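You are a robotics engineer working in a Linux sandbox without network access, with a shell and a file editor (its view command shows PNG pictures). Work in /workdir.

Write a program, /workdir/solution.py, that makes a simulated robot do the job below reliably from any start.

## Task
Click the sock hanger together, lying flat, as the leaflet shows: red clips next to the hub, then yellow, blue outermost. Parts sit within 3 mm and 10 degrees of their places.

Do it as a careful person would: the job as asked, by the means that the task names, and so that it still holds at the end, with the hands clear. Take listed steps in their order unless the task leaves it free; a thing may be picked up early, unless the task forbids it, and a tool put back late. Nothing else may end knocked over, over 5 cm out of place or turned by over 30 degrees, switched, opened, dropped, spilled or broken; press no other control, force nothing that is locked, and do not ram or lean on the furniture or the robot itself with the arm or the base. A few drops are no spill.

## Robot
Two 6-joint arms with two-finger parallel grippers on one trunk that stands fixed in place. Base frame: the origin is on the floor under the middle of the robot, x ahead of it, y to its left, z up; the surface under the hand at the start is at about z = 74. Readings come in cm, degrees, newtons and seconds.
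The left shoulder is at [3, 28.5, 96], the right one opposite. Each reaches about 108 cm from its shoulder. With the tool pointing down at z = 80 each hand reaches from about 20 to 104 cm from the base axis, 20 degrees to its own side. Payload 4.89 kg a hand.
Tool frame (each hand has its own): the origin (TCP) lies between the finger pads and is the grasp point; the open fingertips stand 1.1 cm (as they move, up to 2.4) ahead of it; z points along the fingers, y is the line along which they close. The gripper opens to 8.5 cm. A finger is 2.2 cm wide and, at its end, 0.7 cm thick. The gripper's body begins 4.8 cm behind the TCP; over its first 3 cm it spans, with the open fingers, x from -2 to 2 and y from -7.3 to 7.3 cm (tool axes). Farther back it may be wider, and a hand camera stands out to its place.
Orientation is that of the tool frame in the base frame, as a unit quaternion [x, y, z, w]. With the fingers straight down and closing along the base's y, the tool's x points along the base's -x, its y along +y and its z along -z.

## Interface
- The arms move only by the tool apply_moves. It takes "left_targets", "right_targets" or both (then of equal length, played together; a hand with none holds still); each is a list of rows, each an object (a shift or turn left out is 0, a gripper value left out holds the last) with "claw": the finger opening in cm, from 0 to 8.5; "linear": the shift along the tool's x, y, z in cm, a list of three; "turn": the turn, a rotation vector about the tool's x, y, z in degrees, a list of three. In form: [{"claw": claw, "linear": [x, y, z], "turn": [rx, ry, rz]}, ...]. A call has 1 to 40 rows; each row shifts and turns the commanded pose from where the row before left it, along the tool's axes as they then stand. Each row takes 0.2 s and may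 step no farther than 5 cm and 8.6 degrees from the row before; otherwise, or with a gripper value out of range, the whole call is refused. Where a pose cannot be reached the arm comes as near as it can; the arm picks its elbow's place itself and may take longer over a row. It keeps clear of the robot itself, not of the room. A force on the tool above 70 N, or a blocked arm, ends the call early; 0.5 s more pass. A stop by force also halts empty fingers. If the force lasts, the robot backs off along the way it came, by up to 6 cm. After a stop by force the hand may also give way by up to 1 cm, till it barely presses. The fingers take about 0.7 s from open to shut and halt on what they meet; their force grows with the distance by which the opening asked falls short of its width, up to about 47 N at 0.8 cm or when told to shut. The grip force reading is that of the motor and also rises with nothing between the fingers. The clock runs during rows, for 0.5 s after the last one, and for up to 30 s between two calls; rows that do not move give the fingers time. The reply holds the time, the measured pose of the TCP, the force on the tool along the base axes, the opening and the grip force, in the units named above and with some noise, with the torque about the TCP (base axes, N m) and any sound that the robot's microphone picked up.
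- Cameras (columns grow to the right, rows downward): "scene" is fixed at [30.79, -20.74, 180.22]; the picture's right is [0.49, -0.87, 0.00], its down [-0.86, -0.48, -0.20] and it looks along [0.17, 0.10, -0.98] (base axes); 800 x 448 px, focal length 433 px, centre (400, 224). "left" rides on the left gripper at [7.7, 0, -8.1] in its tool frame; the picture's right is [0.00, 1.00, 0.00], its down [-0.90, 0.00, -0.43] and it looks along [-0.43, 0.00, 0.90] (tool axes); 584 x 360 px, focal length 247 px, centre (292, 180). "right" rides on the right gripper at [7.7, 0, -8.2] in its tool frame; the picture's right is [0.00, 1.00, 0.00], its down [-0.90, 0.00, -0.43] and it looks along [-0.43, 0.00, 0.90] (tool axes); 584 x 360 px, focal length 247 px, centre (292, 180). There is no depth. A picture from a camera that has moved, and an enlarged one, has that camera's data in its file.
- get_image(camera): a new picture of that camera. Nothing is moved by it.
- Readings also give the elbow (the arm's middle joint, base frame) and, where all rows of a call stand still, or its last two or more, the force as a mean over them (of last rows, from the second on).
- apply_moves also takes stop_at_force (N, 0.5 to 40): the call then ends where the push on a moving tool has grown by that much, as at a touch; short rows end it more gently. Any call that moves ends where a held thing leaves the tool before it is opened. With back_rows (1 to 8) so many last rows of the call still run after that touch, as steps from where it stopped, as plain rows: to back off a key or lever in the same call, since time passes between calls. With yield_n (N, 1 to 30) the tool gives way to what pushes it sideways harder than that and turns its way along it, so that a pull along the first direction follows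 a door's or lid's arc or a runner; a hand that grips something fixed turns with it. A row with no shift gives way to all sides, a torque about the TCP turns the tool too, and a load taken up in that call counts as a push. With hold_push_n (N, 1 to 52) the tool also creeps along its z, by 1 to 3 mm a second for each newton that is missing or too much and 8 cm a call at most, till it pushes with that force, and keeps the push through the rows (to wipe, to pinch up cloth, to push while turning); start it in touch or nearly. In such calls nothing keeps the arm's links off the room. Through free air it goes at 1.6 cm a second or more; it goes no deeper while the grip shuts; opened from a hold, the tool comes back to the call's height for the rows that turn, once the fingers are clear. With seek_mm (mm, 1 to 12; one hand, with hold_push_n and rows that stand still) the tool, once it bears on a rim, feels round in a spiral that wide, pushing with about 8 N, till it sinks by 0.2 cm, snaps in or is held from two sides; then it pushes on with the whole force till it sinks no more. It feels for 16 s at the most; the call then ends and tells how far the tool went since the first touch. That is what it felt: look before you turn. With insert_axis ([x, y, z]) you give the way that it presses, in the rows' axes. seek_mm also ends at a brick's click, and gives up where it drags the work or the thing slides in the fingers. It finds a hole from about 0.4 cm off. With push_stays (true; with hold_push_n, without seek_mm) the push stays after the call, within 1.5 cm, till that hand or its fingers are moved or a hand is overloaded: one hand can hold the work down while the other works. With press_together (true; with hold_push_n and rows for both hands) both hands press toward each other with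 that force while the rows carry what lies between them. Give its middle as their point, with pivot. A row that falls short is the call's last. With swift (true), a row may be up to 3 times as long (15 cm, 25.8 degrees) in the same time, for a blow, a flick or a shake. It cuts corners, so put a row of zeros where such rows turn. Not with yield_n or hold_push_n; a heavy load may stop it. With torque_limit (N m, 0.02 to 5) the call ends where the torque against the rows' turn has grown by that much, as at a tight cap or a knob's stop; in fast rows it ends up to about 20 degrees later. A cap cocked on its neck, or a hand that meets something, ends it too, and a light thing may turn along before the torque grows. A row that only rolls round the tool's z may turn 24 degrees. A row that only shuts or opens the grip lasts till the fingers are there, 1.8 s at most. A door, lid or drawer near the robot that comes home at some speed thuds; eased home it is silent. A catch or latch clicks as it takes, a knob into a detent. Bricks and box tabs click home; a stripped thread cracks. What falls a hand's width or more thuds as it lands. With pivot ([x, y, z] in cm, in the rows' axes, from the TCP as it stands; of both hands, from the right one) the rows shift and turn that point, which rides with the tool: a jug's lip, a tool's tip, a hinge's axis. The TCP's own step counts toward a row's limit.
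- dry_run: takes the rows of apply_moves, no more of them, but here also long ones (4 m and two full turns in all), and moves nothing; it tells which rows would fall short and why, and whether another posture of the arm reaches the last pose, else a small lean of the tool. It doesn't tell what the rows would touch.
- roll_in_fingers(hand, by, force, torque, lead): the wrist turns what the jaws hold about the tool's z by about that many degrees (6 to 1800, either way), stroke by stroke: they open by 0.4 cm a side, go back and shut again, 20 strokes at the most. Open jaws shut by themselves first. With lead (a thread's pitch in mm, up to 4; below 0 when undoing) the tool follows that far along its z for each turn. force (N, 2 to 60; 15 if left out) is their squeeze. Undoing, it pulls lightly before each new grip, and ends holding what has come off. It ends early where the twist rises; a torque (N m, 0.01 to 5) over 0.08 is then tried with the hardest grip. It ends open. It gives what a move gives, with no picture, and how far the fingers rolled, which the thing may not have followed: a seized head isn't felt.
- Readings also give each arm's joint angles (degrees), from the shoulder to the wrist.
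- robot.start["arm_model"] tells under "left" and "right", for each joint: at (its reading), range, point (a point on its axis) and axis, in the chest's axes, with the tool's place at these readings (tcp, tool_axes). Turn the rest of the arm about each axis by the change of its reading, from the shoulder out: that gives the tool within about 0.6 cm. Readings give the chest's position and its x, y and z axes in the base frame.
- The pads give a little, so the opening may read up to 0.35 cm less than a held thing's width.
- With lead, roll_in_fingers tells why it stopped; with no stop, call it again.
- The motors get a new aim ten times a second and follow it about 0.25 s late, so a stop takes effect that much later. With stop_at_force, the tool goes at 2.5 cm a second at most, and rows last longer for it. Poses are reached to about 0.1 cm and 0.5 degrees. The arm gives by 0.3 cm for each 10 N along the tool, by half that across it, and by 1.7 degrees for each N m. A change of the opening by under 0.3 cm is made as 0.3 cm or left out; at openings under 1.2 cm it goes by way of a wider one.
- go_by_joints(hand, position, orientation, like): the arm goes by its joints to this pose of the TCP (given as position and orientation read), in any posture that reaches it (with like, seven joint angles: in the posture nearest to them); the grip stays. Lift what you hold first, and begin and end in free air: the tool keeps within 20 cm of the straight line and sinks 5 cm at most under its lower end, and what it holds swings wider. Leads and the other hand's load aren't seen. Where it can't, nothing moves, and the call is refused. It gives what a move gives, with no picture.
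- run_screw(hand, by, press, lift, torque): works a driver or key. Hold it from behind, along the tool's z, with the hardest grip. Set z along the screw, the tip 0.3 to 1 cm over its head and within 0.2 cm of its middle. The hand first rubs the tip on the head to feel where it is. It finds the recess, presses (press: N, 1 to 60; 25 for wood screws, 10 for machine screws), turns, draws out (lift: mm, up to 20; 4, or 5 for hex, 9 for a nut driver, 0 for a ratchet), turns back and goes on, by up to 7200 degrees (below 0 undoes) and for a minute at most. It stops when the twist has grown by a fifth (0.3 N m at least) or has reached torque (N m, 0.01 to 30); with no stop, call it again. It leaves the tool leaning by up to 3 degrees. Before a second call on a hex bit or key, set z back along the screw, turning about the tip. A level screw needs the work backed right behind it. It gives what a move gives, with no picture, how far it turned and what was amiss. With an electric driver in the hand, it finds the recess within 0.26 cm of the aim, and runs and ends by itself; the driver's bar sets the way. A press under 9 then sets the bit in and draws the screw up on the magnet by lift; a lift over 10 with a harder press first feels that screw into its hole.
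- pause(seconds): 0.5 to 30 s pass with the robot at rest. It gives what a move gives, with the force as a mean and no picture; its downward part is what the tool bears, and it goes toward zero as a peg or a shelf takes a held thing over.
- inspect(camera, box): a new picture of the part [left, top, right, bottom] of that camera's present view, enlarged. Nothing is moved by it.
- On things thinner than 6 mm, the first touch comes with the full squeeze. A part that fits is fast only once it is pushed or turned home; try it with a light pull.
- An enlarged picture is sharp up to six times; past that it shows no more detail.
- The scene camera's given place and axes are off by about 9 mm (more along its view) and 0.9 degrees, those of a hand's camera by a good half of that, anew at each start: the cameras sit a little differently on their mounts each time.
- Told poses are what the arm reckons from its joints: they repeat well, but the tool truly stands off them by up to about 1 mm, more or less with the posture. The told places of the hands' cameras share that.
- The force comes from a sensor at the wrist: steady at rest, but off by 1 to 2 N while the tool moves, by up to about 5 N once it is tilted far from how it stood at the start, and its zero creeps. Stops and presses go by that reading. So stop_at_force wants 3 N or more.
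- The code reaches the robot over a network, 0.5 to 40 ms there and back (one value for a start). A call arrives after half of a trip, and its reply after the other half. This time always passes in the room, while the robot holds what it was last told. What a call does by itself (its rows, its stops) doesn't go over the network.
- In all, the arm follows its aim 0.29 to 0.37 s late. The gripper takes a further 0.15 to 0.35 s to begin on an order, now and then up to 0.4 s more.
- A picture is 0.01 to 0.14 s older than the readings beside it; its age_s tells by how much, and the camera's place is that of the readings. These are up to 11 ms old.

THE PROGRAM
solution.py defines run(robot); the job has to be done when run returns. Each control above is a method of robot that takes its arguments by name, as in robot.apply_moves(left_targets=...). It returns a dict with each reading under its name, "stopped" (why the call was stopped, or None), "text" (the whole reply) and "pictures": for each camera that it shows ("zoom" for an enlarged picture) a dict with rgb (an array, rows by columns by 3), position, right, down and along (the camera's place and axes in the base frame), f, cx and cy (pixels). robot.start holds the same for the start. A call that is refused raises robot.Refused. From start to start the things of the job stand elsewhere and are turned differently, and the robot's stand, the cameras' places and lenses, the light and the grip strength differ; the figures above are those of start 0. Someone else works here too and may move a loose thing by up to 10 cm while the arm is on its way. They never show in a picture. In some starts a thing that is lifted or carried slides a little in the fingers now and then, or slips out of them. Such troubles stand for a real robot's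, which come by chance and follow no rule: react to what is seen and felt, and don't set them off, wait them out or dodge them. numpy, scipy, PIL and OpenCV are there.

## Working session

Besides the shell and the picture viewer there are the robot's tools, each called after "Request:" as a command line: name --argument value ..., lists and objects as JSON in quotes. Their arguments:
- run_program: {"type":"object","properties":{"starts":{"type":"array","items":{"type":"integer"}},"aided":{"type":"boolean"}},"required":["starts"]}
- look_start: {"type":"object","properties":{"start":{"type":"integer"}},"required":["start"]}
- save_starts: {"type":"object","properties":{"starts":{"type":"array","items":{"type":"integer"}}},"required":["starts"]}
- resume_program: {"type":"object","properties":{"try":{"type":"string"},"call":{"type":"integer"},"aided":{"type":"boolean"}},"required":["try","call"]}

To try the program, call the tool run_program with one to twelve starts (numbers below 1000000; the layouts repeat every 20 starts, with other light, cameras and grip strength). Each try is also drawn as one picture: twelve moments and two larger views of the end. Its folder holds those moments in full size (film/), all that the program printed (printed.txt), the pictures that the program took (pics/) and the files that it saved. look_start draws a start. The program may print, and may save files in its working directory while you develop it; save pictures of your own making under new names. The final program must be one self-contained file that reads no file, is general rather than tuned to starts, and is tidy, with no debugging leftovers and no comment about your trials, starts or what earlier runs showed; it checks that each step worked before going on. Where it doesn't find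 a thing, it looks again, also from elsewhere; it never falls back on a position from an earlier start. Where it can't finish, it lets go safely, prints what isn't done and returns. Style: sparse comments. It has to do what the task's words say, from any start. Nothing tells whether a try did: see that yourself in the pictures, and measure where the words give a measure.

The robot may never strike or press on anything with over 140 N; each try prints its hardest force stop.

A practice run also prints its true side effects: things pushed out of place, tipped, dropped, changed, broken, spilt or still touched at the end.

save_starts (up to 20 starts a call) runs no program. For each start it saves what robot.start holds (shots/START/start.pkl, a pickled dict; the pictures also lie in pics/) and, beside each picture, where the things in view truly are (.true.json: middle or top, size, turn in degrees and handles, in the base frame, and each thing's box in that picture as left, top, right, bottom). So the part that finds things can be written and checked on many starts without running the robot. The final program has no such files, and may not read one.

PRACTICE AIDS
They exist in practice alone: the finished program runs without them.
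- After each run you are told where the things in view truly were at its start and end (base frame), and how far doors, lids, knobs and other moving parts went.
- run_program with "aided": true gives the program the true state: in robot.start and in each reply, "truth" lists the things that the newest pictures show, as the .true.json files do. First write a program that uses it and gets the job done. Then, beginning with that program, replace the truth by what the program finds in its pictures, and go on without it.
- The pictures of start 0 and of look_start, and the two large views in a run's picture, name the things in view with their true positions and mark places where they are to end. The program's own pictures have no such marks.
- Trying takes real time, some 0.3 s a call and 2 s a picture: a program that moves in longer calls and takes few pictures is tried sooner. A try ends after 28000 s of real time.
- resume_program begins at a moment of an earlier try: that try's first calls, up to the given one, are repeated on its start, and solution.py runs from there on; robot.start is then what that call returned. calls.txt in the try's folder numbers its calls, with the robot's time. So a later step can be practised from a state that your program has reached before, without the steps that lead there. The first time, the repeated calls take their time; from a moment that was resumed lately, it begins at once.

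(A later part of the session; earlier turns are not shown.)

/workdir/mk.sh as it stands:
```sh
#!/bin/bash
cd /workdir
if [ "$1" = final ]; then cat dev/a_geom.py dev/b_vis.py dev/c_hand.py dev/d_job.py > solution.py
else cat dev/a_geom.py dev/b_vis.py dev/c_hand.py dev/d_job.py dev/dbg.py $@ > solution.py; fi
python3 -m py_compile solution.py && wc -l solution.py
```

```bash
cd /workdir && sed -n 300,600p dev/d_job.py; cat dev/dbg.py dev/sab.py; cat lg.sh
```

```text
        self.find(self.hub)
        now = self.hub.pose
        outline = np.concatenate([at(p.place, p.shape.corners) for p in self.parts])
        seats = [(self.nearest_hand(p.pose), p.place[:3, 3] + 7 * UP) for p in self.parts if not p.mounted and not p.lost]

        def margin(room, places, yaw):
            body = places[:, None] + at(frame(yaw=yaw), outline)
            margins = [read_map(room, body).min(1) - 0.4, read_map(room, body + (3.5, 0, 0)).min(1) - 0.4]
            return np.min(margins + [hand.spare_reach(places + at(frame(yaw=yaw), p)) - 2 for hand, p in seats], axis=0)

        present = margin(self.room(self.others(*self.hanger(), *next_parts)), now[None, :3, 3], yaw_of(now))[0]
        if present > 0:
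            return
        room = self.room(self.others(*self.hanger()))
        shifts = np.array([(x, y, 0) for x in range(-20, 21) for y in range(-16, 17)], float)
        options = []
        for yaw in range(-130, -49, 5):
            merit = np.minimum(margin(room, now[:3, 3] + shifts, yaw), 2) - 0.05 * norm(shifts, axis=1)
            options.append((merit.max() - 0.005 * abs(wrap(yaw - yaw_of(now))), yaw, merit.argmax()))
        _, yaw, k = max(options)
        if margin(room, now[None, :3, 3] + shifts[k], yaw)[0] < present + 0.5:
            return
        handle = [p for p in self.hanger() if p.kind in ('hub', 'right arm', 'cover')][-1]
        hand = self.use(min(hands, key=lambda h: norm(h.base - now[:3, 3])))
        goal = frame(now[:3, 3] + shifts[k], yaw) @ handle.place
        held, _ = self.pick(hand, handle, goal)
        self.put_down(hand, handle, held, goal, 0.5)
        self.measure(hand, handle)

    # ------------------------------------------------------------ handling

    def fingers_fit(self, part, tool, width):
        tips = [(x, k * (width / 2 + y), tip(width)) for x in np.linspace(-1.1, 1.1, 5) for y in (0.1, 0.8, 1.45) for k in (1, -1)]
        return not any(blocked(at(inv(pose) @ tool, tips), at(inv(pose), tool[:3, 3] + 100 * UP), shape.solids, 0.05).any()
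                       for shape, pose in self.others(part))

    def choose_grip(self, hand, part, goal):
        options = []
        for turn in range(0, 180, 30) if part.kind == 'cover' and not part.mounted else [0]:
            for rank, (way, width) in enumerate(part.grips()):
                for grip in (way, way @ spin('z', 180)):
                    start = part.pose @ frame(yaw=turn) @ grip
                    end = start if part.rolled() else goal @ grip
                    a, b = hand.roll(start), hand.roll(end)
                    cost = (300 * rank + 0.3 * (abs(a) + abs(b)) + 0.5 * abs(a - b) + 200 * (not hand.reaches(end))
                            + 2000 * (not self.fingers_fit(part, start, width)))
                    if hand.reaches(start):
                        options.append((cost, turn, grip, width, rank))
        if not options:
            raise Failed(f'the {part.name} is out of reach')
        options.sort(key=lambda option: option[0])
        return options[part.misses % len(options)][1:]

    def pick(self, hand, part, goal):
        """Grips a part; gives its pose in the hand, and whether the grip is one to press with."""
        turn, grip, width, rank = self.choose_grip(hand, part, goal)
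        part.pose = part.pose @ frame(yaw=turn)
        hand.travel(upright(raised(part.pose @ grip, 6)), min(8.5, width + 1.4))
        self.measure(hand, part)
        if part.misses >= max(4, 2 * len(part.grips())):
            self.draw_clear(hand, part)
            raise self.lose(part, 'had to be drawn clear')
        tool = part.pose @ grip
        hand.move(tool @ frame((0, 0, -1.9)))
        hand.feel(tool, 6)
        if norm(hand.pose[:3, 3] - tool[:3, 3]) < 0.35:
            hand.grip(0)
            view = hand.look(at(part.pose, part.outline(grip[:3, 3])))
            match = view.find_held(part.shape, inv(view.tool) @ part.pose, FLAT)
            if -0.35 < hand.width - width < 0.17 and match.score > 0.65:
                hand.holding, part.misses = (part, hand.width), 0
                return inv(view.tool) @ match.pose, rank == 0
        self.let_go(hand, width)
        self.measure(hand, part)
        part.misses += 1
        raise Again(f'the fingers did not get the {part.name}')

    def draw_clear(self, hand, part):
        """Slides a part away from its neighbours and the trays' rims, with a light push on its top."""
        body = at(part.pose, part.shape.corners)
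        ground = self.bare if body[:, 2].min() < hand.table + TRAY_FLOOR / 2 else 1 - self.bare
        free = ground & (1 - stamp(self.others(part)))
        room = np.minimum(distances(free) - distances(1 - free), 3)
        shifts = [at(frame(yaw=yaw), (length, 0, 0)) for length in (1.5, 3) for yaw in range(0, 360, 20)]
        shift = max(shifts, key=lambda shift: read_map(room, at(part.pose, part.outline()) + shift).mean())
        tool = tool_at((*at(part.pose, part.shape.middle)[:2], body[:, 2].max() + tip(0)), yaw_of(hand.aim @ DOWN))
        hand.move(raised(tool, 1), claw=0)
        if hand.feel(raised(tool, -2), 4):
            hand.play(hand.between(hand.aim, frame(shift) @ hand.aim, np.linspace(0, 1, 12)), hold_push_n=4)
        hand.aim = hand.pose
        hand.move(raised(hand.aim, 6))

    def let_go(self, hand, width):
        hand.aim, hand.holding = hand.pose, None
        hand.play([hand.aim] * 2, min(8.5, width + 1))
        hand.move(hand.aim @ frame((0, 0, -1.5)), upright(raised(hand.aim, 6)))

    def keep_hold(self, hand, held):
        part, width = hand.holding
        if abs(hand.width - width) > 0.35 or 'left the tool' in str(hand.reply['stopped']):
            self.place(part, levelled(hand.pose @ held, hand.table))
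            self.let_go(hand, width)
            raise self.lose(part, 'slipped out')

    def carry(self, hand, held, goal, lift):
        part = hand.holding[0]
        start = raised(hand.aim, lift)
        for back in (0, 4, 8, 12):
            way = [start] + [frame((-back, 0, 0)) @ T for T in (start, goal) if back] + [goal]
            if not self.near_leaflet(hand, hand.path(way), at(held, part.shape.corners)):
                break
        else:
            way = [start, goal]
        there = hand.move(*way)
        self.keep_hold(hand, held)
        return there

    def put_down(self, hand, part, held, pose, lift):
        tool = tool_for(pose, held)
        self.carry(hand, held, raised(tool, lift), lift)
        hand.feel(raised(hand.aim, -lift - 1.5), 4)
        self.keep_hold(hand, held)
        self.place(part, self.settled(hand, part, hand.pose @ held))
        self.let_go(hand, hand.width)

    def put_aside(self, hand, part, held):
        """Lays a held part on bare table. One that had rolled over is tipped back toward its bottom."""
        roll = part.rolled()[1] if part.rolled() else 0
        rest = spin(part.along, roll)
        if (rest @ inv(held))[2, 0] < -0.7:  # the camera would be underneath
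            rest = inv(rest)
        gripper = at(rest @ inv(held), np.concatenate(gripper_shape(hand.width + 1.4).outlines))
        body = np.r_[at(rest, part.shape.point[::3]), part.shape.point[::3], gripper]
        lowest = body[:, 2].min()
        body = body[body[:, 2] < lowest + 6]
        planned = [] if roll else [(p.shape, self.hub.pose @ p.place) for p in self.parts]
        room = self.room(self.others(part) + planned)
        places = np.c_[GRID[::6, ::6].reshape(-1, 2), np.full(GRID[::6, ::6, 0].size, hand.table - lowest)]
        places = places[(read_map(room, places) > 1) & (hand.spare_reach(places + 8 * UP) > 4)]
        nearness = -0.02 * (norm(places - hand.pose[:3, 3], axis=1) + norm(places - part.target()[:3, 3], axis=1))
        options = []
        for yaw in range(0, 360, 15):
            merit = np.minimum(read_map(room, places[:, None] + at(frame(yaw=yaw), body)).min(1), 2) + nearness
            pose = frame(places[merit.argmax()], yaw) @ rest
            tool = pose @ inv(held)
            if hand.reaches(tool):
                # The wrist keeps clear of the table and the leaflet when the tool leans sideways.
                forward = abs((frame(yaw=-hand.heading(tool[:3, 3])) @ tool)[0, 2])
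                options.append((merit.max() - 6 * forward - 0.003 * abs(wrap(yaw - yaw_of(part.target()))), pose))
        self.put_down(hand, part, held, max(options, key=lambda option: option[0])[1], LIFT)

    # ------------------------------------------------------------ clicking

    def mount(self, part):
        hand = self.click(part)
        seated = self.on_seat(hand, part)
        if part.mounted and not seated:
            self.forget(self.hub)
            self.find(self.hub)
            hand = self.use(self.nearest_hand(part.pose))
            hand.travel(tool_at(part.pose[:3, 3] + 8 * UP), 6)
            seated = self.on_seat(hand, part)
        if not seated:
            part.mounted = False
            self.forget(self.hub)
            raise self.lose(part, 'is not on its seat')
        if not part.mounted:
            raise Again(f'the {part.name} did not click')

    def click(self, part):
        """Fetches a part and presses it onto its stud; gives the hand that did it."""
        self.find(self.hub)
        self.find(part)
        self.make_room(self.hands, part)
        here, there = part.pose[:3, 3] + 8 * UP, part.target()[:3, 3] + 6 * UP
        hand = self.use(min(self.hands, key=lambda h: norm(here - h.base) + 100 * (h.spare_reach(here) < 0)
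                            + 50 * (h.spare_reach(there) < 0)))
        held, firm = self.pick(hand, part, part.target())
        snaps = hand.snaps
        usable = not part.rolled() and hand.width < 7 and hand.reaches(tool_for(part.target(), held))
        if not (usable and self.thread(hand, part, held)):
            self.put_aside(hand, part, held)
            raise self.lose(part, 'needs another grip')
        if firm:
            self.press(hand, snaps)
        self.let_go(hand, hand.holding[1])
        if hand.snaps == snaps and self.on_seat(hand, part):
            tool = part.pose @ tool_at((0, 0, part.shape.corners[:, 2].max() + tip(0)), GRIPS[part.kind][0][3])
            tool = min(upright(tool), upright(tool) @ spin('z', 180), key=lambda T: abs(hand.roll(T)))
            hand.travel(raised(tool, 1.2), 0)
            hand.feel(raised(tool, -0.3), 6)
            self.press(hand, snaps)
            hand.move(raised(tool, 5))
            hand.grip(6)
        part.mounted = hand.snaps > snaps
        return hand

    def vantage(self, hand, part, held):
        """A pose above the seat from which the camera sees much of it past the held part."""
        base, target = part.base, part.target()
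        above = raised(tool_for(target, held), LIFT - part.seat[2, 3] / 2)
        options = []
        for ahead in (0, 2.5, 5):
            for side in (0, -2.2, 2.2, -4.4, 4.4):
                tool = frame(upright(above)[:3, :3] @ (-ahead, side, 0)) @ above
                blockers = self.others(part, base) + [(part.shape, tool @ held)]
                points = hand.preview(tool).edges(base.shape, base.pose, blockers)[0]
                seen = (norm((points - part.seat[:3, 3])[:, :2], axis=1) < 3.6).sum()
                risky = not hand.reaches(tool) or self.near_leaflet(hand, [tool], at(held, part.shape.corners))
                options.append((seen * (1 - 0.04 * np.hypot(ahead, side)) - 1000 * risky, tool))
        return max(options, key=lambda option: option[0])[1]

    def thread(self, hand, part, held):
        """Sets the held part on its stud; says whether it went on. Keeps its pose in the hand up to date."""
        base = part.base
        for offset in (0, -0.13, 0.13):
            self.carry(hand, held, self.vantage(hand, part, held), 2 if offset else LIFT)
            view = hand.look(np.r_[at(base.pose, base.outline(part.seat[:3, 3])),
                                   at(hand.pose @ held, part.outline(inv(held)[:3, 3]))])
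            mine = view.find_held(part.shape, held)
            if mine.score < 0.65:
                hand.play([hand.aim])
                self.keep_hold(hand, held)
                return False
            held[:] = inv(view.tool) @ mine.pose
            match = view.find(base.shape, base.pose, 1.4, blockers=self.others(part, base) + [(part.shape, mine.pose)])
            if match.score < 0.6:
                self.put_down(hand, part, held, part.pose, LIFT)
                raise self.lose(self.hub, 'is not where it was')
            self.place(base, self.settled(hand, base, match.pose))

            tool = tool_for(part.target(), held) @ frame((offset, 0, 0))
            if tilt_of(tool @ DOWN) > 20:
                return False
            hand.move(raised(tool, hand.aim[2, 3] - tool[2, 3]))
            self.keep_hold(hand, held)
            hand.feel(raised(hand.aim, tool[2, 3] - 0.3 - hand.aim[2, 3]), 6)
            self.keep_hold(hand, held)
            if hand.pose[2, 3] - tool[2, 3] < 0.35:
                return True
        return False

    def press(self, hand, snaps):
        for _ in range(14):
            if hand.snaps > snaps or hand.force[2] > HARDEST_PRESS - 6:
                break
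            if hand.play([raised(hand.aim, -0.25)])['stopped']:
                break

    def on_seat(self, hand, part):
        base, part.pose = part.base, part.target()
        view = hand.look(at(part.pose, np.r_[part.outline(0, 7), (4, 4, 0) * np.c_[rect(-1, 1, -1, 1), np.zeros(4)]]))
        mine = view.find(part.shape, part.pose, spread=LOOSE, blockers=self.others(part))
        if mine.score < 0.55:
            return False
        part.pose = mine.pose
        match = view.find(base.shape, base.pose, blockers=self.others(base))
        if match.score > 0.55:
            self.place(base, self.settled(hand, base, match.pose))
        elif not part.mounted:
            return False
        off = gap(inv(part.target()) @ mine.pose)
        return norm(off[:3]) < 0.3 and norm(off[3:5] if part.kind == 'cover' else off[3:]) < 8 * DEG

    def clear(self):
        for hand in self.hands:
            if hand.holding:
                hand.feel(raised(hand.aim, hand.table + tip(hand.width) - hand.aim[2, 3]), 4)
                self.let_go(hand, hand.width)
            hand.park()


def run(robot):
    job = Job(robot)
    try:
        job.do()
    except (Failed, robot.Refused) as trouble:
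        print('Stopped:', trouble)
    job.clear()
    missing = [part.name for part in job.parts if not part.mounted]
    print('Not clicked on: ' + ', '.join(missing) if missing else 'The hanger is clicked together.')


# ================= development hooks
import os as _os, pickle as _pickle, time as _time, sys as _sys, traceback as _tb
_N=[0]; _LOG=open('log.txt','w'); _T0=_time.time()
def log(*a): print(*a,file=_LOG,flush=True)
_print=print
def print(*a,**k):
    _print(*a,**k)
    if 'file' not in k: log('>>>',*a)
def overlay(view,items,name):
    img=view.rgb.copy()
    for (shape,pose,bl),col in zip(items,[(255,0,255),(255,128,0),(0,0,255)]*4):
        for q in view.edges(shape,pose,bl)[1]:
            cv2.circle(img,tuple(np.round(q*8).astype(int)),6,col,-1,cv2.LINE_AA,3)
    _N[0]+=1
    cv2.imwrite('ov%03d_%s.jpg'%(_N[0],name.replace(' ','_')),img[...,::-1])
def f3(T):
    g=gap(T); return '[%.2f %.2f %.2f | %.1f %.1f %.1f]'%(*g[:3],*g[3:]/DEG)
def _kind(shape): return next((k for k,s in SHAPES.items() if s is shape),'joined')
_VIEWS=[]
def _wrap(cls,name,after):
    f=getattr(cls,name)
    def g(self,*a,**k):
        r=f(self,*a,**k); fr=_sys._getframe(1)
        while fr.f_code.co_name in('<genexpr>','likeliest'): fr=fr.f_back
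        after(self,r,fr.f_code.co_name,*a,**k); return r
    setattr(cls,name,g)
def _a(v,m,who,shape,guess,*a,**k):
    overlay(v,[(shape,m.pose,k.get('blockers',()))],who+'_'+_kind(shape))
    log('  ov%03d'%_N[0],who,_kind(shape),'score %.2f n %d'%(m.score,m.count),'moved',f3(inv(guess)@m.pose),'at',np.round(m.pose[:3,3],2),'yaw %.1f tilt %.1f'%(yaw_of(m.pose),tilt_of(m.pose)))
_wrap(View,'find',_a)
def _a(v,m,who,shape,held,*a):
    overlay(v,[(shape,m.pose,())],who+'_held_'+_kind(shape))
    log('  ov%03d'%_N[0],who,'held',_kind(shape),'score %.2f n %d'%(m.score,m.count),'moved',f3(inv(v.tool@held)@m.pose))
_wrap(View,'find_held',_a)
def _a(h,r,who,poses,claw=None,**k):
    extra=[l for l in r['text'].split('\n') if l.startswith(('heard','stopped'))]
    fr=_sys._getframe(2); names=[]
    while fr and len(names)<3:
        if fr.f_code.co_name not in('g','persist'): names.append(fr.f_code.co_name)
        fr=fr.f_back
    log('    t%.0f'%r['time'],h.name[0],'<'.join(names),np.round(h.pose[:3,3],2),'yaw %.0f'%yaw_of(h.pose@DOWN),'miss',np.round(h.pose[:3,3]-poses[-1][:3,3],2),'F',h.force,'w',h.width,r['stopped'] or '',extra or '')
_wrap(Hand,'play',_a)
def _a(h,v,who,*a,**k):
    _VIEWS.append(dict(hand=h.name,who=who,n=_N[0]+1,jpg=cv2.imencode('.png',v.rgb)[1],f=v.f,centre=v.centre,told=v.told,pose=v.pose,tool=v.tool,width=h.width,table=h.table))
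_wrap(Hand,'look',_a)
def _a(j,r,who,hand): log('calibrated',hand.name,f3(hand.fix),'table %.2f'%hand.table)
_wrap(Job,'calibrate',_a)
_ls=least_squares
def least_squares(*a,**k):
    r=_ls(*a,**k); log('  residual %.1f'%np.abs(r.fun).max()); return r
def _a(j,r,who):
    cv2.imwrite('map.png',np.dstack([j.bare*120,j.bare*120+stamp(j.others())*100,np.clip(j.leaflet*20,0,255).astype(np.uint8)])[::-1,::-1]); log('survey lost',[p.name for p in j.parts if p.lost])
_wrap(Job,'survey',_a)
def _a(j,r,who,hand,part): log('  CHECK',part.name,r)
_wrap(Job,'on_seat',_a)
def _a(j,r,who,part): log('MOUNTED',part.name,'real %.0f'%(_time.time()-_T0))
_wrap(Job,'mount',_a)
def _a(j,r,who,hand,part,held): log('  THREAD',r,'above seat',f3(inv(part.target())@hand.pose@held))
_wrap(Job,'thread',_a)
_run=run
def run(robot):
    try: _run(robot)
    except Exception: log(_tb.format_exc()); raise
    finally:
        _pickle.dump(_VIEWS,open('views.pkl','wb'))


# ================= practice-only sabotage
_done=set(); _rng=[None]; MODE=[None]
_init=Job.__init__
def _i(self,robot):
    _init(self,robot)
    seed=int(abs(robot.start['left_position'][0]*1000+robot.start['right_position'][1]*77)); _rng[0]=np.random.default_rng(seed)
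    MODE[0]=MODES.get(int(_os.getcwd().split('start')[-1]),'none'); log('MODE',MODE[0],_os.getcwd())
    if MODE[0]=='rank':
        for k in GRIPS:
            if len(GRIPS[k])>1 and k!='hub': GRIPS[k][0]=(1000,)+GRIPS[k][0][1:]
Job.__init__=_i
_thread=Job.thread
def thread(self,hand,part,held):
    rng=_rng[0]
    if part.name in _done or MODE[0]=='none' or (part.kind=='clip' and rng.random()<(0.4 if MODE[0]=='drop' else 0.7)):
        _done.add(part.name); return _thread(self,hand,part,held)
    _done.add(part.name)
    if MODE[0]=='drop':
        a=raised(hand.aim,LIFT); t=rng.uniform(0.05,1)
        goal=hand.between(a,self.vantage(hand,part,held),[t])[0]
        hand.move(a,goal); hand.grip(hand.width+0.8); log('SABOTAGE dropped',part.name,'at %.2f'%t)
        self.keep_hold(hand,held)
    return _thread(self,hand,part,held)
Job.thread=thread
_mount=Job.mount
def mount(self,part):
    rng=_rng[0]
    if MODE[0]=='shove' and part.name+'s' not in _done and rng.random()<0.45 and not self.hub.lost:
        _done.add(part.name+'s')
        hand=self.use(self.nearest_hand(self.hub.pose)); room=self.room(self.others(*self.hanger()))
        body=np.concatenate([at(p.pose,p.shape.corners) for p in self.hanger()])
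        for _ in range(300):
            sh=at(frame(yaw=rng.uniform(0,360)),(rng.uniform(1,9),0,0)); yaw=rng.uniform(-20,20)
            T=frame(sh)@about(self.hub.pose[:3,3],frame(yaw=yaw))
            if read_map(room,at(T,body)).min()>0: break
        tool=tool_at((*self.hub.pose[:2,3],body[:,2].max()+tip(0)),0)
        hand.travel(raised(tool,1),0); hand.feel(raised(tool,-2),4)
        hand.play(hand.between(hand.aim,T@hand.aim,np.linspace(0,1,20)),hold_push_n=5); hand.aim=hand.pose
        hand.move(raised(hand.aim,6)); log('SABOTAGE shoved',np.round(sh,1),round(yaw))
    return _mount(self,part)
Job.mount=mount
#!/bin/bash
sed 's/stopped in row [0-9]* ([a-z]* hand): the force on the tool changed.*/FORCE/; s/stopped in row [0-9]* ([a-z]* hand): \(.\{30\}\).*/\1/; s/<click<mount//; s/<mount<do//; s/  */ /g' /workdir/runs/$1/log.txt | cut -c1-${W:-150}
```

```bash
cd /workdir && ./mk.sh final && grep -n "open(\|pickle\|imwrite\|SABOTAGE\|truth" solution.py; md5sum solution.py
```

```text
1219 solution.py
e80775bb13292d76e30da13b37bc4314  solution.py
```

Request:
run_program --starts '[101,102,109,110,112,114,116,117,118,135,147,159]'

```text
start 101: the program ran to its end; ended at 395 s after 242 calls; force stops 0; side effects: none; picture: runs/017_start101/film.png
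truly, at the start (base frame, cm): hanger hub middle [63.8, 1.7, 75.0], turned -76.0 degrees; left hanger arm middle [63.1, 35.8, 75.2], turned -6.0 degrees; right hanger arm middle [62.1, 30.5, 75.2], turned -6.0 degrees; hanger hook middle [67.6, 24.0, 75.2], turned -96.0 degrees; hub cover middle [54.2, 25.6, 75.0], turned -96.0 degrees; red sock clip middle [69.3, -27.9, 75.1], turned -95.0 degrees; yellow sock clip middle [55.4, -37.1, 75.1], turned -95.0 degrees; blue sock clip middle [55.9, -31.9, 75.1], turned -95.0 degrees; red sock clip middle [68.4, -38.3, 75.1], turned -95.0 degrees; yellow sock clip middle [56.4, -26.7, 75.1], turned -95.0 degrees; blue sock clip middle [68.9, -33.1, 75.1], turned -95.0 degrees; grey clip tray middle [61.2, -32.4, 74.5], turned -95.0 degrees; grey arm tray middle [62.3, 29.9, 74.5], turned -96.0 degrees; sock hanger leaflet middle [89.3, -4.7, 87.3], turned -90.0 degrees
truly, at the end (base frame, cm): hanger hub middle [61.8, -0.6, 75.1], turned -71.0 degrees; left hanger arm middle [58.4, 8.2, 74.7], turned -71.0 degrees; right hanger arm middle [64.7, -9.6, 74.7], turned -70.0 degrees; hanger hook middle [68.2, 1.6, 74.7], turned -71.0 degrees; hub cover middle [61.8, -0.6, 76.0], turned -166.0 degrees; red sock clip middle [60.5, -8.6, 74.6], turned -70.0 degrees; yellow sock clip middle [54.3, 9.0, 74.6], turned -71.0 degrees; blue sock clip middle [52.8, 13.3, 74.6], turned -71.0 degrees; red sock clip middle [55.8, 4.8, 74.6], turned -70.0 degrees; yellow sock clip middle [62.0, -12.9, 74.6], turned -70.0 degrees; blue sock clip middle [63.5, -17.1, 74.6], turned -70.0 degrees; grey clip tray middle [61.2, -32.4, 74.5], turned -95.0 degrees; grey arm tray middle [62.3, 29.9, 74.5], turned -96.0 degrees
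The hanger is clicked together.

start 102: the program ran to its end; ended at 397 s after 243 calls; force stops 0; side effects: none; picture: runs/017_start102/film.png
truly, at the start (base frame, cm): hanger hub middle [49.7, 11.0, 75.0], turned -77.0 degrees; left hanger arm middle [45.2, 45.7, 75.2], turned 2.0 degrees; right hanger arm middle [44.9, 40.3, 75.2], turned 2.0 degrees; hanger hook middle [51.3, 34.6, 75.2], turned -88.0 degrees; hub cover middle [37.8, 34.3, 75.0], turned -88.0 degrees; red sock clip middle [52.7, -19.3, 75.1], turned -93.0 degrees; yellow sock clip middle [39.2, -29.0, 75.1], turned -93.0 degrees; blue sock clip middle [39.5, -23.8, 75.1], turned -93.0 degrees; red sock clip middle [52.2, -29.7, 75.1], turned -93.0 degrees; yellow sock clip middle [39.7, -18.6, 75.1], turned -93.0 degrees; blue sock clip middle [52.5, -24.5, 75.1], turned -93.0 degrees; sock hanger leaflet middle [75.6, 6.3, 87.3], turned -81.0 degrees; grey clip tray middle [44.7, -24.1, 74.5], turned -93.0 degrees; grey arm tray middle [45.2, 39.7, 74.5], turned -88.0 degrees
truly, at the end (base frame, cm): hanger hub middle [47.2, 10.0, 75.1], turned -75.0 degrees; left hanger arm middle [44.5, 19.0, 74.7], turned -75.0 degrees; right hanger arm middle [49.4, 0.9, 74.7], turned -75.0 degrees; hanger hook middle [53.8, 11.8, 74.7], turned -75.0 degrees; hub cover middle [47.2, 10.0, 76.0], turned -159.0 degrees; red sock clip middle [45.3, 2.2, 74.6], turned -75.0 degrees; yellow sock clip middle [40.4, 20.2, 74.6], turned -75.0 degrees; blue sock clip middle [39.2, 24.5, 74.6], turned -75.0 degrees; red sock clip middle [41.6, 15.8, 74.6], turned -75.0 degrees; yellow sock clip middle [46.5, -2.2, 74.6], turned -75.0 degrees; blue sock clip middle [47.7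, -6.5, 74.6], turned -75.0 degrees; grey arm tray middle [45.2, 39.7, 74.5], turned -88.0 degrees; grey clip tray middle [44.7, -24.1, 74.5], turned -93.0 degrees
Trying again: the left arm is not where it was
The hanger is clicked together.

start 109: the program ran to its end; ended at 396 s after 238 calls; force stops 0; side effects: none; picture: runs/017_start109/film.png
truly, at the start (base frame, cm): hanger hub middle [64.1, -2.0, 75.0], turned -94.0 degrees; left hanger arm middle [61.6, 36.1, 75.2], turned 12.0 degrees; right hanger arm middle [62.3, 30.8, 75.2], turned 12.0 degrees; hanger hook middle [69.5, 26.3, 75.2], turned -78.0 degrees; hub cover middle [56.3, 23.6, 75.0], turned -78.0 degrees; red sock clip middle [68.1, -28.4, 75.1], turned -88.0 degrees; yellow sock clip middle [55.5, -39.2, 75.1], turned -88.0 degrees; blue sock clip middle [55.3, -34.0, 75.1], turned -88.0 degrees; red sock clip middle [68.4, -38.8, 75.1], turned -88.0 degrees; yellow sock clip middle [55.1, -28.9, 75.1], turned -88.0 degrees; blue sock clip middle [68.3, -33.6, 75.1], turned -88.0 degrees; grey clip tray middle [60.6, -33.9, 74.5], turned -88.0 degrees; grey arm tray middle [62.6, 30.3, 74.5], turned -78.0 degrees
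truly, at the end (base frame, cm): hanger hub middle [64.5, -1.7, 75.1], turned -94.0 degrees; left hanger arm middle [64.8, 7.7, 74.7], turned -93.0 degrees; right hanger arm middle [63.6, -11.0, 74.7], turned -94.0 degrees; hanger hook middle [71.3, -2.1, 74.7], turned -94.0 degrees; hub cover middle [64.5, -1.7, 76.0], turned -173.0 degrees; red sock clip middle [60.1, -8.5, 74.6], turned -94.0 degrees; yellow sock clip middle [61.3, 10.1, 74.6], turned -93.0 degrees; blue sock clip middle [61.6, 14.6, 74.6], turned -93.0 degrees; red sock clip middle [61.1, 5.6, 74.6], turned -93.0 degrees; yellow sock clip middle [59.8, -13.0, 74.6], turned -94.0 degrees; blue sock clip middle [59.5, -17.5, 74.6], turned -94.0 degrees; grey clip tray middle [60.6, -33.9, 74.5], turned -88.0 degrees; grey arm tray middle [62.6, 30.3, 74.5], turned -78.0 degrees
The hanger is clicked together.

start 110: the program ran to its end; ended at 412 s after 238 calls; force stops 0; side effects: none; picture: runs/017_start110/film.png
truly, at the start (base frame, cm): hanger hub middle [60.4, 11.4, 75.0], turned -89.0 degrees; left hanger arm middle [60.0, 50.8, 75.2], turned -9.0 degrees; right hanger arm middle [58.8, 45.5, 75.2], turned -9.0 degrees; hanger hook middle [63.9, 38.8, 75.2], turned -99.0 degrees; hub cover middle [50.6, 41.0, 75.0], turned -99.0 degrees; red sock clip middle [64.2, -12.5, 75.1], turned -94.0 degrees; yellow sock clip middle [50.5, -22.0, 75.1], turned -94.0 degrees; blue sock clip middle [50.9, -16.9, 75.1], turned -94.0 degrees; red sock clip middle [63.5, -22.9, 75.1], turned -94.0 degrees; yellow sock clip middle [51.2, -11.7, 75.1], turned -94.0 degrees; blue sock clip middle [63.8, -17.7, 75.1], turned -94.0 degrees; grey arm tray middle [58.9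, 44.9, 74.5], turned -99.0 degrees; grey clip tray middle [56.1, -17.2, 74.5], turned -94.0 degrees; sock hanger leaflet middle [87.4, 14.5, 87.3], turned -92.0 degrees
truly, at the end (base frame, cm): hanger hub middle [59.8, 12.9, 75.1], turned -49.0 degrees; left hanger arm middle [53.4, 19.8, 74.7], turned -48.0 degrees; right hanger arm middle [65.6, 5.5, 74.7], turned -50.0 degrees; hanger hook middle [65.0, 17.4, 74.7], turned -49.0 degrees; hub cover middle [59.8, 12.9, 76.0], turned -95.0 degrees; red sock clip middle [61.3, 5.0, 74.6], turned -51.0 degrees; yellow sock clip middle [49.2, 19.0, 74.6], turned -48.0 degrees; blue sock clip middle [67.1, -2.0, 74.6], turned -50.0 degrees; red sock clip middle [52.2, 15.6, 74.6], turned -48.0 degrees; yellow sock clip middle [64.2, 1.5, 74.6], turned -50.0 degrees; blue sock clip middle [46.2, 22.3, 74.6], turned -48.0 degrees; grey arm tray middle [58.9, 44.9, 74.5], turned -99.0 degrees
The hanger is clicked together.

start 112: the program ran to its end; ended at 406 s after 253 calls; force stops 0; side effects: none; picture: runs/017_start112/film.png
truly, at the start (base frame, cm): hanger hub middle [61.6, 0.7, 75.0], turned -77.0 degrees; left hanger arm middle [55.1, 35.6, 75.2], turned -1.0 degrees; right hanger arm middle [54.6, 30.2, 75.2], turned -1.0 degrees; hanger hook middle [60.6, 24.2, 75.2], turned -91.0 degrees; hub cover middle [47.2, 24.6, 75.0], turned -91.0 degrees; red sock clip middle [64.2, -27.1, 75.1], turned -85.0 degrees; yellow sock clip middle [52.0, -38.5, 75.1], turned -85.0 degrees; blue sock clip middle [51.6, -33.3, 75.1], turned -85.0 degrees; red sock clip middle [65.0, -37.5, 75.1], turned -85.0 degrees; yellow sock clip middle [51.2, -28.1, 75.1], turned -85.0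 degrees; blue sock clip middle [64.6, -32.3, 75.1], turned -85.0 degrees; grey arm tray middle [54.8, 29.6, 74.5], turned -91.0 degrees; sock hanger leaflet middle [87.7, 2.1, 87.3], turned -97.0 degrees; grey clip tray middle [56.9, -32.9, 74.5], turned -85.0 degrees
truly, at the end (base frame, cm): hanger hub middle [59.9, -0.3, 75.1], turned -60.0 degrees; left hanger arm middle [54.9, 7.6, 74.7], turned -59.0 degrees; right hanger arm middle [64.4, -8.6, 74.7], turned -59.0 degrees; hanger hook middle [65.8, 3.1, 74.7], turned -60.0 degrees; hub cover middle [59.9, -0.3, 76.0], turned -91.0 degrees; red sock clip middle [60.1, -8.4, 74.6], turned -60.0 degrees; yellow sock clip middle [50.7, 7.7, 74.6], turned -59.0 degrees; blue sock clip middle [48.4, 11.6, 74.6], turned -60.0 degrees; red sock clip middle [53.0, 3.8, 74.6], turned -59.0 degrees; yellow sock clip middle [62.4, -12.3, 74.6], turned -60.0 degrees; blue sock clip middle [64.7, -16.2, 74.6], turned -60.0 degrees; grey clip tray middle [56.9, -32.9, 74.5], turned -85.0 degrees; grey arm tray middle [54.8, 29.6, 74.5], turned -91.0 degrees
Trying again: the hook is not where it was
The hanger is clicked together.

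start 114: the program ran to its end; ended at 411 s after 250 calls; force stops 0; side effects: none; picture: runs/017_start114/film.png
truly, at the start (base frame, cm): hanger hub middle [61.7, 6.0, 75.0], turned -82.0 degrees; left hanger arm middle [55.8, 40.7, 75.2], turned -6.0 degrees; right hanger arm middle [54.9, 35.3, 75.2], turned -6.0 degrees; hanger hook middle [60.4, 28.9, 75.2], turned -96.0 degrees; hub cover middle [47.0, 30.4, 75.0], turned -96.0 degrees; red sock clip middle [66.3, -22.3, 75.1], turned -85.0 degrees; yellow sock clip middle [54.3, -33.8, 75.1], turned -85.0 degrees; blue sock clip middle [53.8, -28.7, 75.1], turned -85.0 degrees; red sock clip middle [67.2, -32.7, 75.1], turned -85.0 degrees; yellow sock clip middle [53.3, -23.5, 75.1], turned -85.0 degrees; blue sock clip middle [66.7, -27.5, 75.1], turned -85.0 degrees; grey clip tray middle [59.1, -28.2, 74.5], turned -85.0 degrees; grey arm tray middle [55.0, 34.8, 74.5], turned -96.0 degrees; sock hanger leaflet middle [89.0, -0.8, 87.3], turned -91.0 degrees
truly, at the end (base frame, cm): hanger hub middle [62.3, 6.1, 75.1], turned -55.0 degrees; left hanger arm middle [56.6, 13.6, 74.7], turned -54.0 degrees; right hanger arm middle [67.4, -1.9, 74.7], turned -56.0 degrees; hanger hook middle [67.9, 10.0, 74.7], turned -56.0 degrees; hub cover middle [62.3, 6.1, 76.0], turned -154.0 degrees; red sock clip middle [63.1, -2.0, 74.6], turned -56.0 degrees; yellow sock clip middle [52.4, 13.2, 74.6], turned -54.0 degrees; blue sock clip middle [68.1, -9.4, 74.6], turned -57.0 degrees; red sock clip middle [55.1, 9.6, 74.6], turned -54.0 degrees; yellow sock clip middle [65.6, -5.7, 74.6], turned -56.0 degrees; blue sock clip middle [49.8, 16.9, 74.6], turned -54.0 degrees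; grey arm tray middle [55.0, 34.8, 74.5], turned -96.0 degrees; grey clip tray middle [59.1, -28.2, 74.5], turned -85.0 degrees
The hanger is clicked together.

start 116: the program ran to its end; ended at 446 s after 262 calls; force stops 0; side effects: none; picture: runs/017_start116/film.png
truly, at the start (base frame, cm): hanger hub middle [72.6, 9.2, 75.0], turned -113.0 degrees; left hanger arm middle [67.2, 46.2, 75.2], turned 2.0 degrees; right hanger arm middle [66.9, 40.8, 75.2], turned 2.0 degrees; hanger hook middle [73.2, 35.2, 75.2], turned -88.0 degrees; hub cover middle [59.8, 34.9, 75.0], turned -88.0 degrees; red sock clip middle [74.3, -18.7, 75.1], turned -89.0 degrees; yellow sock clip middle [61.4, -29.3, 75.1], turned -89.0 degrees; blue sock clip middle [61.3, -24.1, 75.1], turned -89.0 degrees; red sock clip middle [74.4, -29.1, 75.1], turned -89.0 degrees; yellow sock clip middle [61.3, -18.9, 75.1], turned -89.0 degrees; blue sock clip middle [74.3, -23.9, 75.1], turned -89.0 degrees; grey clip tray middle [66.6, -24.0, 74.5], turned -89.0 degrees; grey arm tray middle [67.1, 40.3, 74.5], turned -88.0 degrees; sock hanger leaflet middle [94.5, 3.0, 87.3], turned -91.0 degrees
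truly, at the end (base frame, cm): hanger hub middle [67.9, 7.9, 75.1], turned -74.0 degrees; left hanger arm middle [65.0, 16.8, 74.7], turned -73.0 degrees; right hanger arm middle [70.4, -1.2, 74.7], turned -72.0 degrees; hanger hook middle [74.5, 9.8, 74.7], turned -74.0 degrees; hub cover middle [67.9, 7.9, 76.0], turned -163.0 degrees; red sock clip middle [66.3, -0.1, 74.6], turned -72.0 degrees; yellow sock clip middle [60.9, 17.9, 74.6], turned -73.0 degrees; blue sock clip middle [69.0, -8.6, 74.6], turned -73.0 degrees; red sock clip middle [62.2, 13.6, 74.6], turned -73.0 degrees; yellow sock clip middle [67.6, -4.3, 74.6], turned -73.0 degrees; blue sock clip middle [59.6, 22.2, 74.6], turned -73.0 degrees; grey arm tray middle [67.1, 40.3, 74.5], turned -88.0 degrees; sock hanger leaflet middle [94.5, 3.0, 87.3], turned -91.0 degrees
Trying again: the hub is not where it was
The hanger is clicked together.

start 117: the program ran to its end; ended at 428 s after 263 calls; force stops 0; side effects: none; picture: runs/017_start117/film.png
truly, at the start (base frame, cm): hanger hub middle [61.3, 13.2, 75.0], turned -129.0 degrees; left hanger arm middle [59.5, 50.9, 75.2], turned -6.0 degrees; right hanger arm middle [58.5, 45.6, 75.2], turned -6.0 degrees; hanger hook middle [64.0, 39.1, 75.2], turned -96.0 degrees; hub cover middle [50.7, 40.7, 75.0], turned -96.0 degrees; red sock clip middle [62.0, -11.6, 75.1], turned -89.0 degrees; yellow sock clip middle [49.1, -22.1, 75.1], turned -89.0 degrees; blue sock clip middle [49.1, -16.9, 75.1], turned -89.0 degrees; red sock clip middle [62.1, -22.0, 75.1], turned -89.0 degrees; yellow sock clip middle [49.0, -11.8, 75.1], turned -89.0 degrees; blue sock clip middle [62.1, -16.8, 75.1], turned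 -89.0 degrees; grey arm tray middle [58.7, 45.0, 74.5], turned -96.0 degrees; grey clip tray middle [54.4, -16.9, 74.5], turned -89.0 degrees; sock hanger leaflet middle [83.0, 7.8, 87.3], turned -81.0 degrees
truly, at the end (base frame, cm): hanger hub middle [54.8, 13.9, 75.1], turned -90.0 degrees; left hanger arm middle [54.3, 23.3, 74.7], turned -89.0 degrees; right hanger arm middle [54.5, 4.5, 74.7], turned -90.0 degrees; hanger hook middle [61.6, 14.0, 74.7], turned -90.0 degrees; hub cover middle [54.8, 13.9, 76.0], turned 174.0 degrees; red sock clip middle [50.9, 6.8, 74.6], turned -90.0 degrees; yellow sock clip middle [50.9, 2.3, 74.6], turned -90.0 degrees; blue sock clip middle [50.9, -2.2, 74.6], turned -90.0 degrees; red sock clip middle [50.8, 21.0, 74.6], turned -89.0 degrees; yellow sock clip middle [50.7, 25.4, 74.6], turned -89.0 degrees; blue sock clip middle [50.6, 29.9, 74.6], turned -89.0 degrees; grey arm tray middle [58.7, 45.0, 74.5], turned -96.0 degrees; sock hanger leaflet middle [83.0, 7.8, 87.3], turned -81.0 degrees
Trying again: the red clip of the left arm is not where it was
Trying again: the red clip of the left arm needs another grip
The hanger is clicked together.

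start 118: the program ran to its end; ended at 403 s after 247 calls; force stops 0; side effects: none; picture: runs/017_start118/film.png
truly, at the start (base frame, cm): hanger hub middle [51.9, 0.0, 75.0], turned -86.0 degrees; left hanger arm middle [53.4, 35.9, 75.2], turned 12.0 degrees; right hanger arm middle [48.6, 30.4, 75.2], turned 5.0 degrees; hanger hook middle [55.2, 25.1, 75.2], turned -85.0 degrees; hub cover middle [41.8, 24.0, 75.0], turned -85.0 degrees; red sock clip middle [53.3, -29.1, 75.1], turned -91.0 degrees; yellow sock clip middle [40.1, -39.3, 75.1], turned -91.0 degrees; blue sock clip middle [40.2, -34.1, 75.1], turned -91.0 degrees; red sock clip middle [53.1, -39.5, 75.1], turned -91.0 degrees; yellow sock clip middle [40.3, -28.9, 75.1], turned -91.0 degrees; blue sock clip middle [53.2, -34.3, 75.1], turned -91.0 degrees; sock hanger leaflet middle [77.7, -8.6, 87.3], turned -80.0 degrees; grey arm tray middle [48.8, 29.8, 74.5], turned -85.0 degrees; grey clip tray middle [45.5, -34.2, 74.5], turned -91.0 degrees
truly, at the end (base frame, cm): hanger hub middle [48.1, -1.2, 75.1], turned -84.0 degrees; left hanger arm middle [46.9, 8.2, 74.7], turned -85.0 degrees; right hanger arm middle [48.9, -10.5, 74.7], turned -83.0 degrees; hanger hook middle [54.9, -0.4, 74.7], turned -84.0 degrees; hub cover middle [48.1, -1.2, 76.0], turned -170.0 degrees; red sock clip middle [45.0, -8.6, 74.6], turned -84.0 degrees; yellow sock clip middle [43.1, 10.0, 74.6], turned -85.0 degrees; blue sock clip middle [46.1, -17.6, 74.6], turned -83.0 degrees; red sock clip middle [43.5, 5.5, 74.6], turned -85.0 degrees; yellow sock clip middle [45.5, -13.1, 74.6], turned -84.0 degrees; blue sock clip middle [42.7, 14.5, 74.6], turned -85.0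 degrees; grey clip tray middle [45.5, -34.2, 74.5], turned -91.0 degrees; grey arm tray middle [48.8, 29.8, 74.5], turned -85.0 degrees
Trying again: the hook is not where it was
The hanger is clicked together.

start 135: the program ran to its end; ended at 375 s after 229 calls; force stops 0; side effects: none; picture: runs/017_start135/film.png
truly, at the start (base frame, cm): hanger hub middle [47.1, -0.5, 75.0], turned -83.0 degrees; left hanger arm middle [45.8, 36.3, 75.2], turned 2.0 degrees; right hanger arm middle [45.6, 30.9, 75.2], turned 2.0 degrees; hanger hook middle [51.9, 25.2, 75.2], turned -88.0 degrees; hub cover middle [38.4, 24.9, 75.0], turned -88.0 degrees; red sock clip middle [55.7, -26.3, 75.1], turned -86.0 degrees; yellow sock clip middle [43.5, -37.6, 75.1], turned -86.0 degrees; blue sock clip middle [43.1, -32.4, 75.1], turned -86.0 degrees; red sock clip middle [56.5, -36.6, 75.1], turned -86.0 degrees; yellow sock clip middle [42.7, -27.2, 75.1], turned -86.0 degrees; blue sock clip middle [56.1, -31.4, 75.1], turned -86.0 degrees; grey clip tray middle [48.4, -32.0, 74.5], turned -86.0 degrees; grey arm tray middle [45.8, 30.3, 74.5], turned -88.0 degrees; sock hanger leaflet middle [77.7, -9.2, 87.3], turned -84.0 degrees
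truly, at the end (base frame, cm): hanger hub middle [47.5, -0.7, 75.1], turned -84.0 degrees; left hanger arm middle [46.1, 8.6, 74.7], turned -83.0 degrees; right hanger arm middle [48.1, -10.1, 74.7], turned -85.0 degrees; hanger hook middle [54.3, 0.1, 74.7], turned -84.0 degrees; hub cover middle [47.5, -0.7, 76.0], turned -109.0 degrees; red sock clip middle [44.3, -8.1, 74.6], turned -85.0 degrees; yellow sock clip middle [42.2, 10.3, 74.6], turned -83.0 degrees; blue sock clip middle [45.1, -17.1, 74.6], turned -85.0 degrees; red sock clip middle [42.8, 5.8, 74.6], turned -82.0 degrees; yellow sock clip middle [44.7, -12.6, 74.6], turned -85.0 degrees; blue sock clip middle [41.7, 14.8, 74.6], turned -83.0 degrees; grey clip tray middle [48.4, -32.0, 74.5], turned -86.0 degrees; grey arm tray middle [45.8, 30.3, 74.5], turned -88.0 degrees
The hanger is clicked together.

start 147: the program ran to its end; ended at 413 s after 238 calls; force stops 0; side effects: none; picture: runs/017_start147/film.png
truly, at the start (base frame, cm): hanger hub middle [46.9, 2.3, 75.0], turned -110.0 degrees; left hanger arm middle [45.3, 41.2, 75.2], turned -3.0 degrees; right hanger arm middle [44.7, 35.8, 75.2], turned -3.0 degrees; hanger hook middle [50.5, 29.6, 75.2], turned -93.0 degrees; hub cover middle [37.1, 30.4, 75.0], turned -93.0 degrees; red sock clip middle [55.8, -21.5, 75.1], turned -82.0 degrees; yellow sock clip middle [44.3, -33.6, 75.1], turned -82.0 degrees; blue sock clip middle [43.6, -28.4, 75.1], turned -82.0 degrees; red sock clip middle [57.2, -31.8, 75.1], turned -82.0 degrees; yellow sock clip middle [42.9, -23.3, 75.1], turned -82.0 degrees; blue sock clip middle [56.5, -26.7, 75.1], turned -82.0 degrees; sock hanger leaflet middle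 [71.3, 7.4, 87.3], turned -89.0 degrees; grey clip tray middle [48.8, -27.7, 74.5], turned -82.0 degrees; grey arm tray middle [44.8, 35.2, 74.5], turned -93.0 degrees
truly, at the end (base frame, cm): hanger hub middle [42.8, 4.4, 75.1], turned -101.0 degrees; left hanger arm middle [44.3, 13.7, 74.7], turned -101.0 degrees; right hanger arm middle [40.8, -4.8, 74.7], turned -101.0 degrees; hanger hook middle [49.5, 3.2, 74.7], turned -100.0 degrees; hub cover middle [42.8, 4.4, 76.0], turned -105.0 degrees; red sock clip middle [37.7, -1.8, 74.6], turned -101.0 degrees; yellow sock clip middle [41.1, 16.5, 74.6], turned -101.0 degrees; blue sock clip middle [42.0, 21.0, 74.6], turned -101.0 degrees; red sock clip middle [40.3, 12.1, 74.6], turned -100.0 degrees; yellow sock clip middle [36.9, -6.2, 74.6], turned -101.0 degrees; blue sock clip middle [36.0, -10.7, 74.6], turned -101.0 degrees; grey arm tray middle [44.8, 35.2, 74.5], turned -93.0 degrees; grey clip tray middle [48.8, -27.7, 74.5], turned -82.0 degrees
The hanger is clicked together.

start 159: the program ran to its end; ended at 406 s after 258 calls; force stops 0; side effects: none; picture: runs/017_start159/film.png
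truly, at the start (base frame, cm): hanger hub middle [67.2, 5.4, 75.0], turned -76.0 degrees; left hanger arm middle [60.6, 45.6, 75.2], turned -3.0 degrees; right hanger arm middle [59.9, 40.2, 75.2], turned -3.0 degrees; hanger hook middle [65.7, 34.1, 75.2], turned -93.0 degrees; hub cover middle [55.2, 33.6, 75.0], turned 154.0 degrees; red sock clip middle [68.3, -17.8, 75.1], turned -89.0 degrees; yellow sock clip middle [55.6, -28.4, 75.1], turned -89.0 degrees; blue sock clip middle [55.4, -23.2, 75.1], turned -89.0 degrees; red sock clip middle [68.6, -28.1, 75.1], turned -89.0 degrees; yellow sock clip middle [55.3, -18.0, 75.1], turned -89.0 degrees; blue sock clip middle [68.4, -22.9, 75.1], turned -89.0 degrees; grey clip tray middle [60.7, -23.1, 74.5], turned -89.0 degrees; grey arm tray middle [60.0, 39.7, 74.5], turned -93.0 degrees; sock hanger leaflet middle [90.8, 8.5, 87.3], turned -77.0 degrees
truly, at the end (base frame, cm): hanger hub middle [61.4, 8.5, 75.1], turned -75.0 degrees; left hanger arm middle [58.7, 17.5, 74.7], turned -75.0 degrees; right hanger arm middle [63.6, -0.6, 74.7], turned -75.0 degrees; hanger hook middle [68.0, 10.3, 74.7], turned -75.0 degrees; hub cover middle [61.4, 8.5, 76.0], turned 86.0 degrees; red sock clip middle [59.5, 0.6, 74.6], turned -75.0 degrees; yellow sock clip middle [54.7, 18.7, 74.6], turned -75.0 degrees; blue sock clip middle [61.9, -8.1, 74.6], turned -75.0 degrees; red sock clip middle [55.8, 14.3, 74.6], turned -75.0 degrees; yellow sock clip middle [60.7, -3.7, 74.6], turned -75.0 degrees; blue sock clip middle [53.5, 23.1, 74.6], turned -75.0 degrees; grey arm tray middle [60.0, 39.7, 74.5], turned -93.0 degrees; grey clip tray middle [60.7, -23.1, 74.5], turned -89.0 degrees
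Trying again: the yellow clip of the left arm is not where it was
The hanger is clicked together.
```

```bash
cd /workdir && cat dev/off.py; ls runs/017_start110 runs/017_start110/film; ls runs/017_start110/pics | head; cat runs/017_start110/printed.txt
```

```text
import sys,pickle,time,glob,re
exec(open('/workdir/dev/a_geom.py').read()); exec(open('/workdir/dev/b_vis.py').read()); exec(open('/workdir/dev/c_hand.py').read()); exec(open('/workdir/dev/d_job.py').read())
def f3(T):
    g=gap(T); return '[%5.2f %5.2f %5.2f | %4.1f %4.1f %4.1f]'%(*g[:3],*g[3:]/DEG)
def load(run):
    return pickle.load(open(f'/workdir/runs/{run}/views.pkl','rb'))
def mkview(d):
    T=d['told']
    pic=dict(rgb=cv2.imdecode(d['jpg'],1),f=d['f'],cx=d['centre'][0]+.5,cy=d['centre'][1]+.5,right=T[:3,0],down=T[:3,1],along=T[:3,2],position=T[:3,3])
    v=View(pic,inv(T)@d['pose']); v.tool=d['tool']; v.blockers.append((gripper_shape(d['width']),v.tool)); return v
def draw(view,items,k=1.0):
    img=cv2.resize(view.rgb,None,fx=k,fy=k,interpolation=cv2.INTER_CUBIC)
    for (shape,pose,bl),col in zip(items,[(255,0,255),(255,128,0),(0,0,255)]*4):
        for q in view.edges(shape,pose,bl)[1]:
            cv2.circle(img,tuple(np.round(((q+.5)*k-.5)*8).astype(int)),7,col,-1,cv2.LINE_AA,3)
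    return img
def sheet(ims,cols=2,out='/tmp/s.png'):
    while len(ims)%cols: ims.append(ims[0]*0)
    cv2.imwrite(out,np.vstack([np.hstack(ims[k:k+cols]) for k in range(0,len(ims),cols)])[...,::-1])
def entries(run):
    V={d['n']:d for d in load(run)}; out=[]
    for l in open(f'/workdir/runs/{run}/log.txt'):
        m=re.match(r'\s+ov(\d+) (\w+) (held )?(.+?) score ([\d.]+) n (\d+) moved \[(.*?)\]( at \[(.*?)\] yaw (\S+))?',l)
        if m:
            n=int(m[1]); k=max(j for j in V if j<=n)
            out.append(dict(n=n,who=m[2],held=bool(m[3]),kind=m[4],score=float(m[5]),d=V[k],pose=frame([float(x) for x in m[9].split()],float(m[10])) if m[8] else None))
    return out
runs/017_start110:
calls.txt
film
film.png
pics
printed.txt
solution.py

runs/017_start110/film:
00_0s.png
01_25s.png
02_45s.png
03_77s.png
04_103s.png
05_132s.png
06_156s.png
07_200s.png
08_241s.png
09_298s.png
10_351s.png
11_412s.png
000_left.json
000_left.png
000_right.json
000_right.png
000_scene.json
000_scene.png
005_left.json
005_left.png
006_zoom.json
006_zoom.png
The hanger is clicked together.
```

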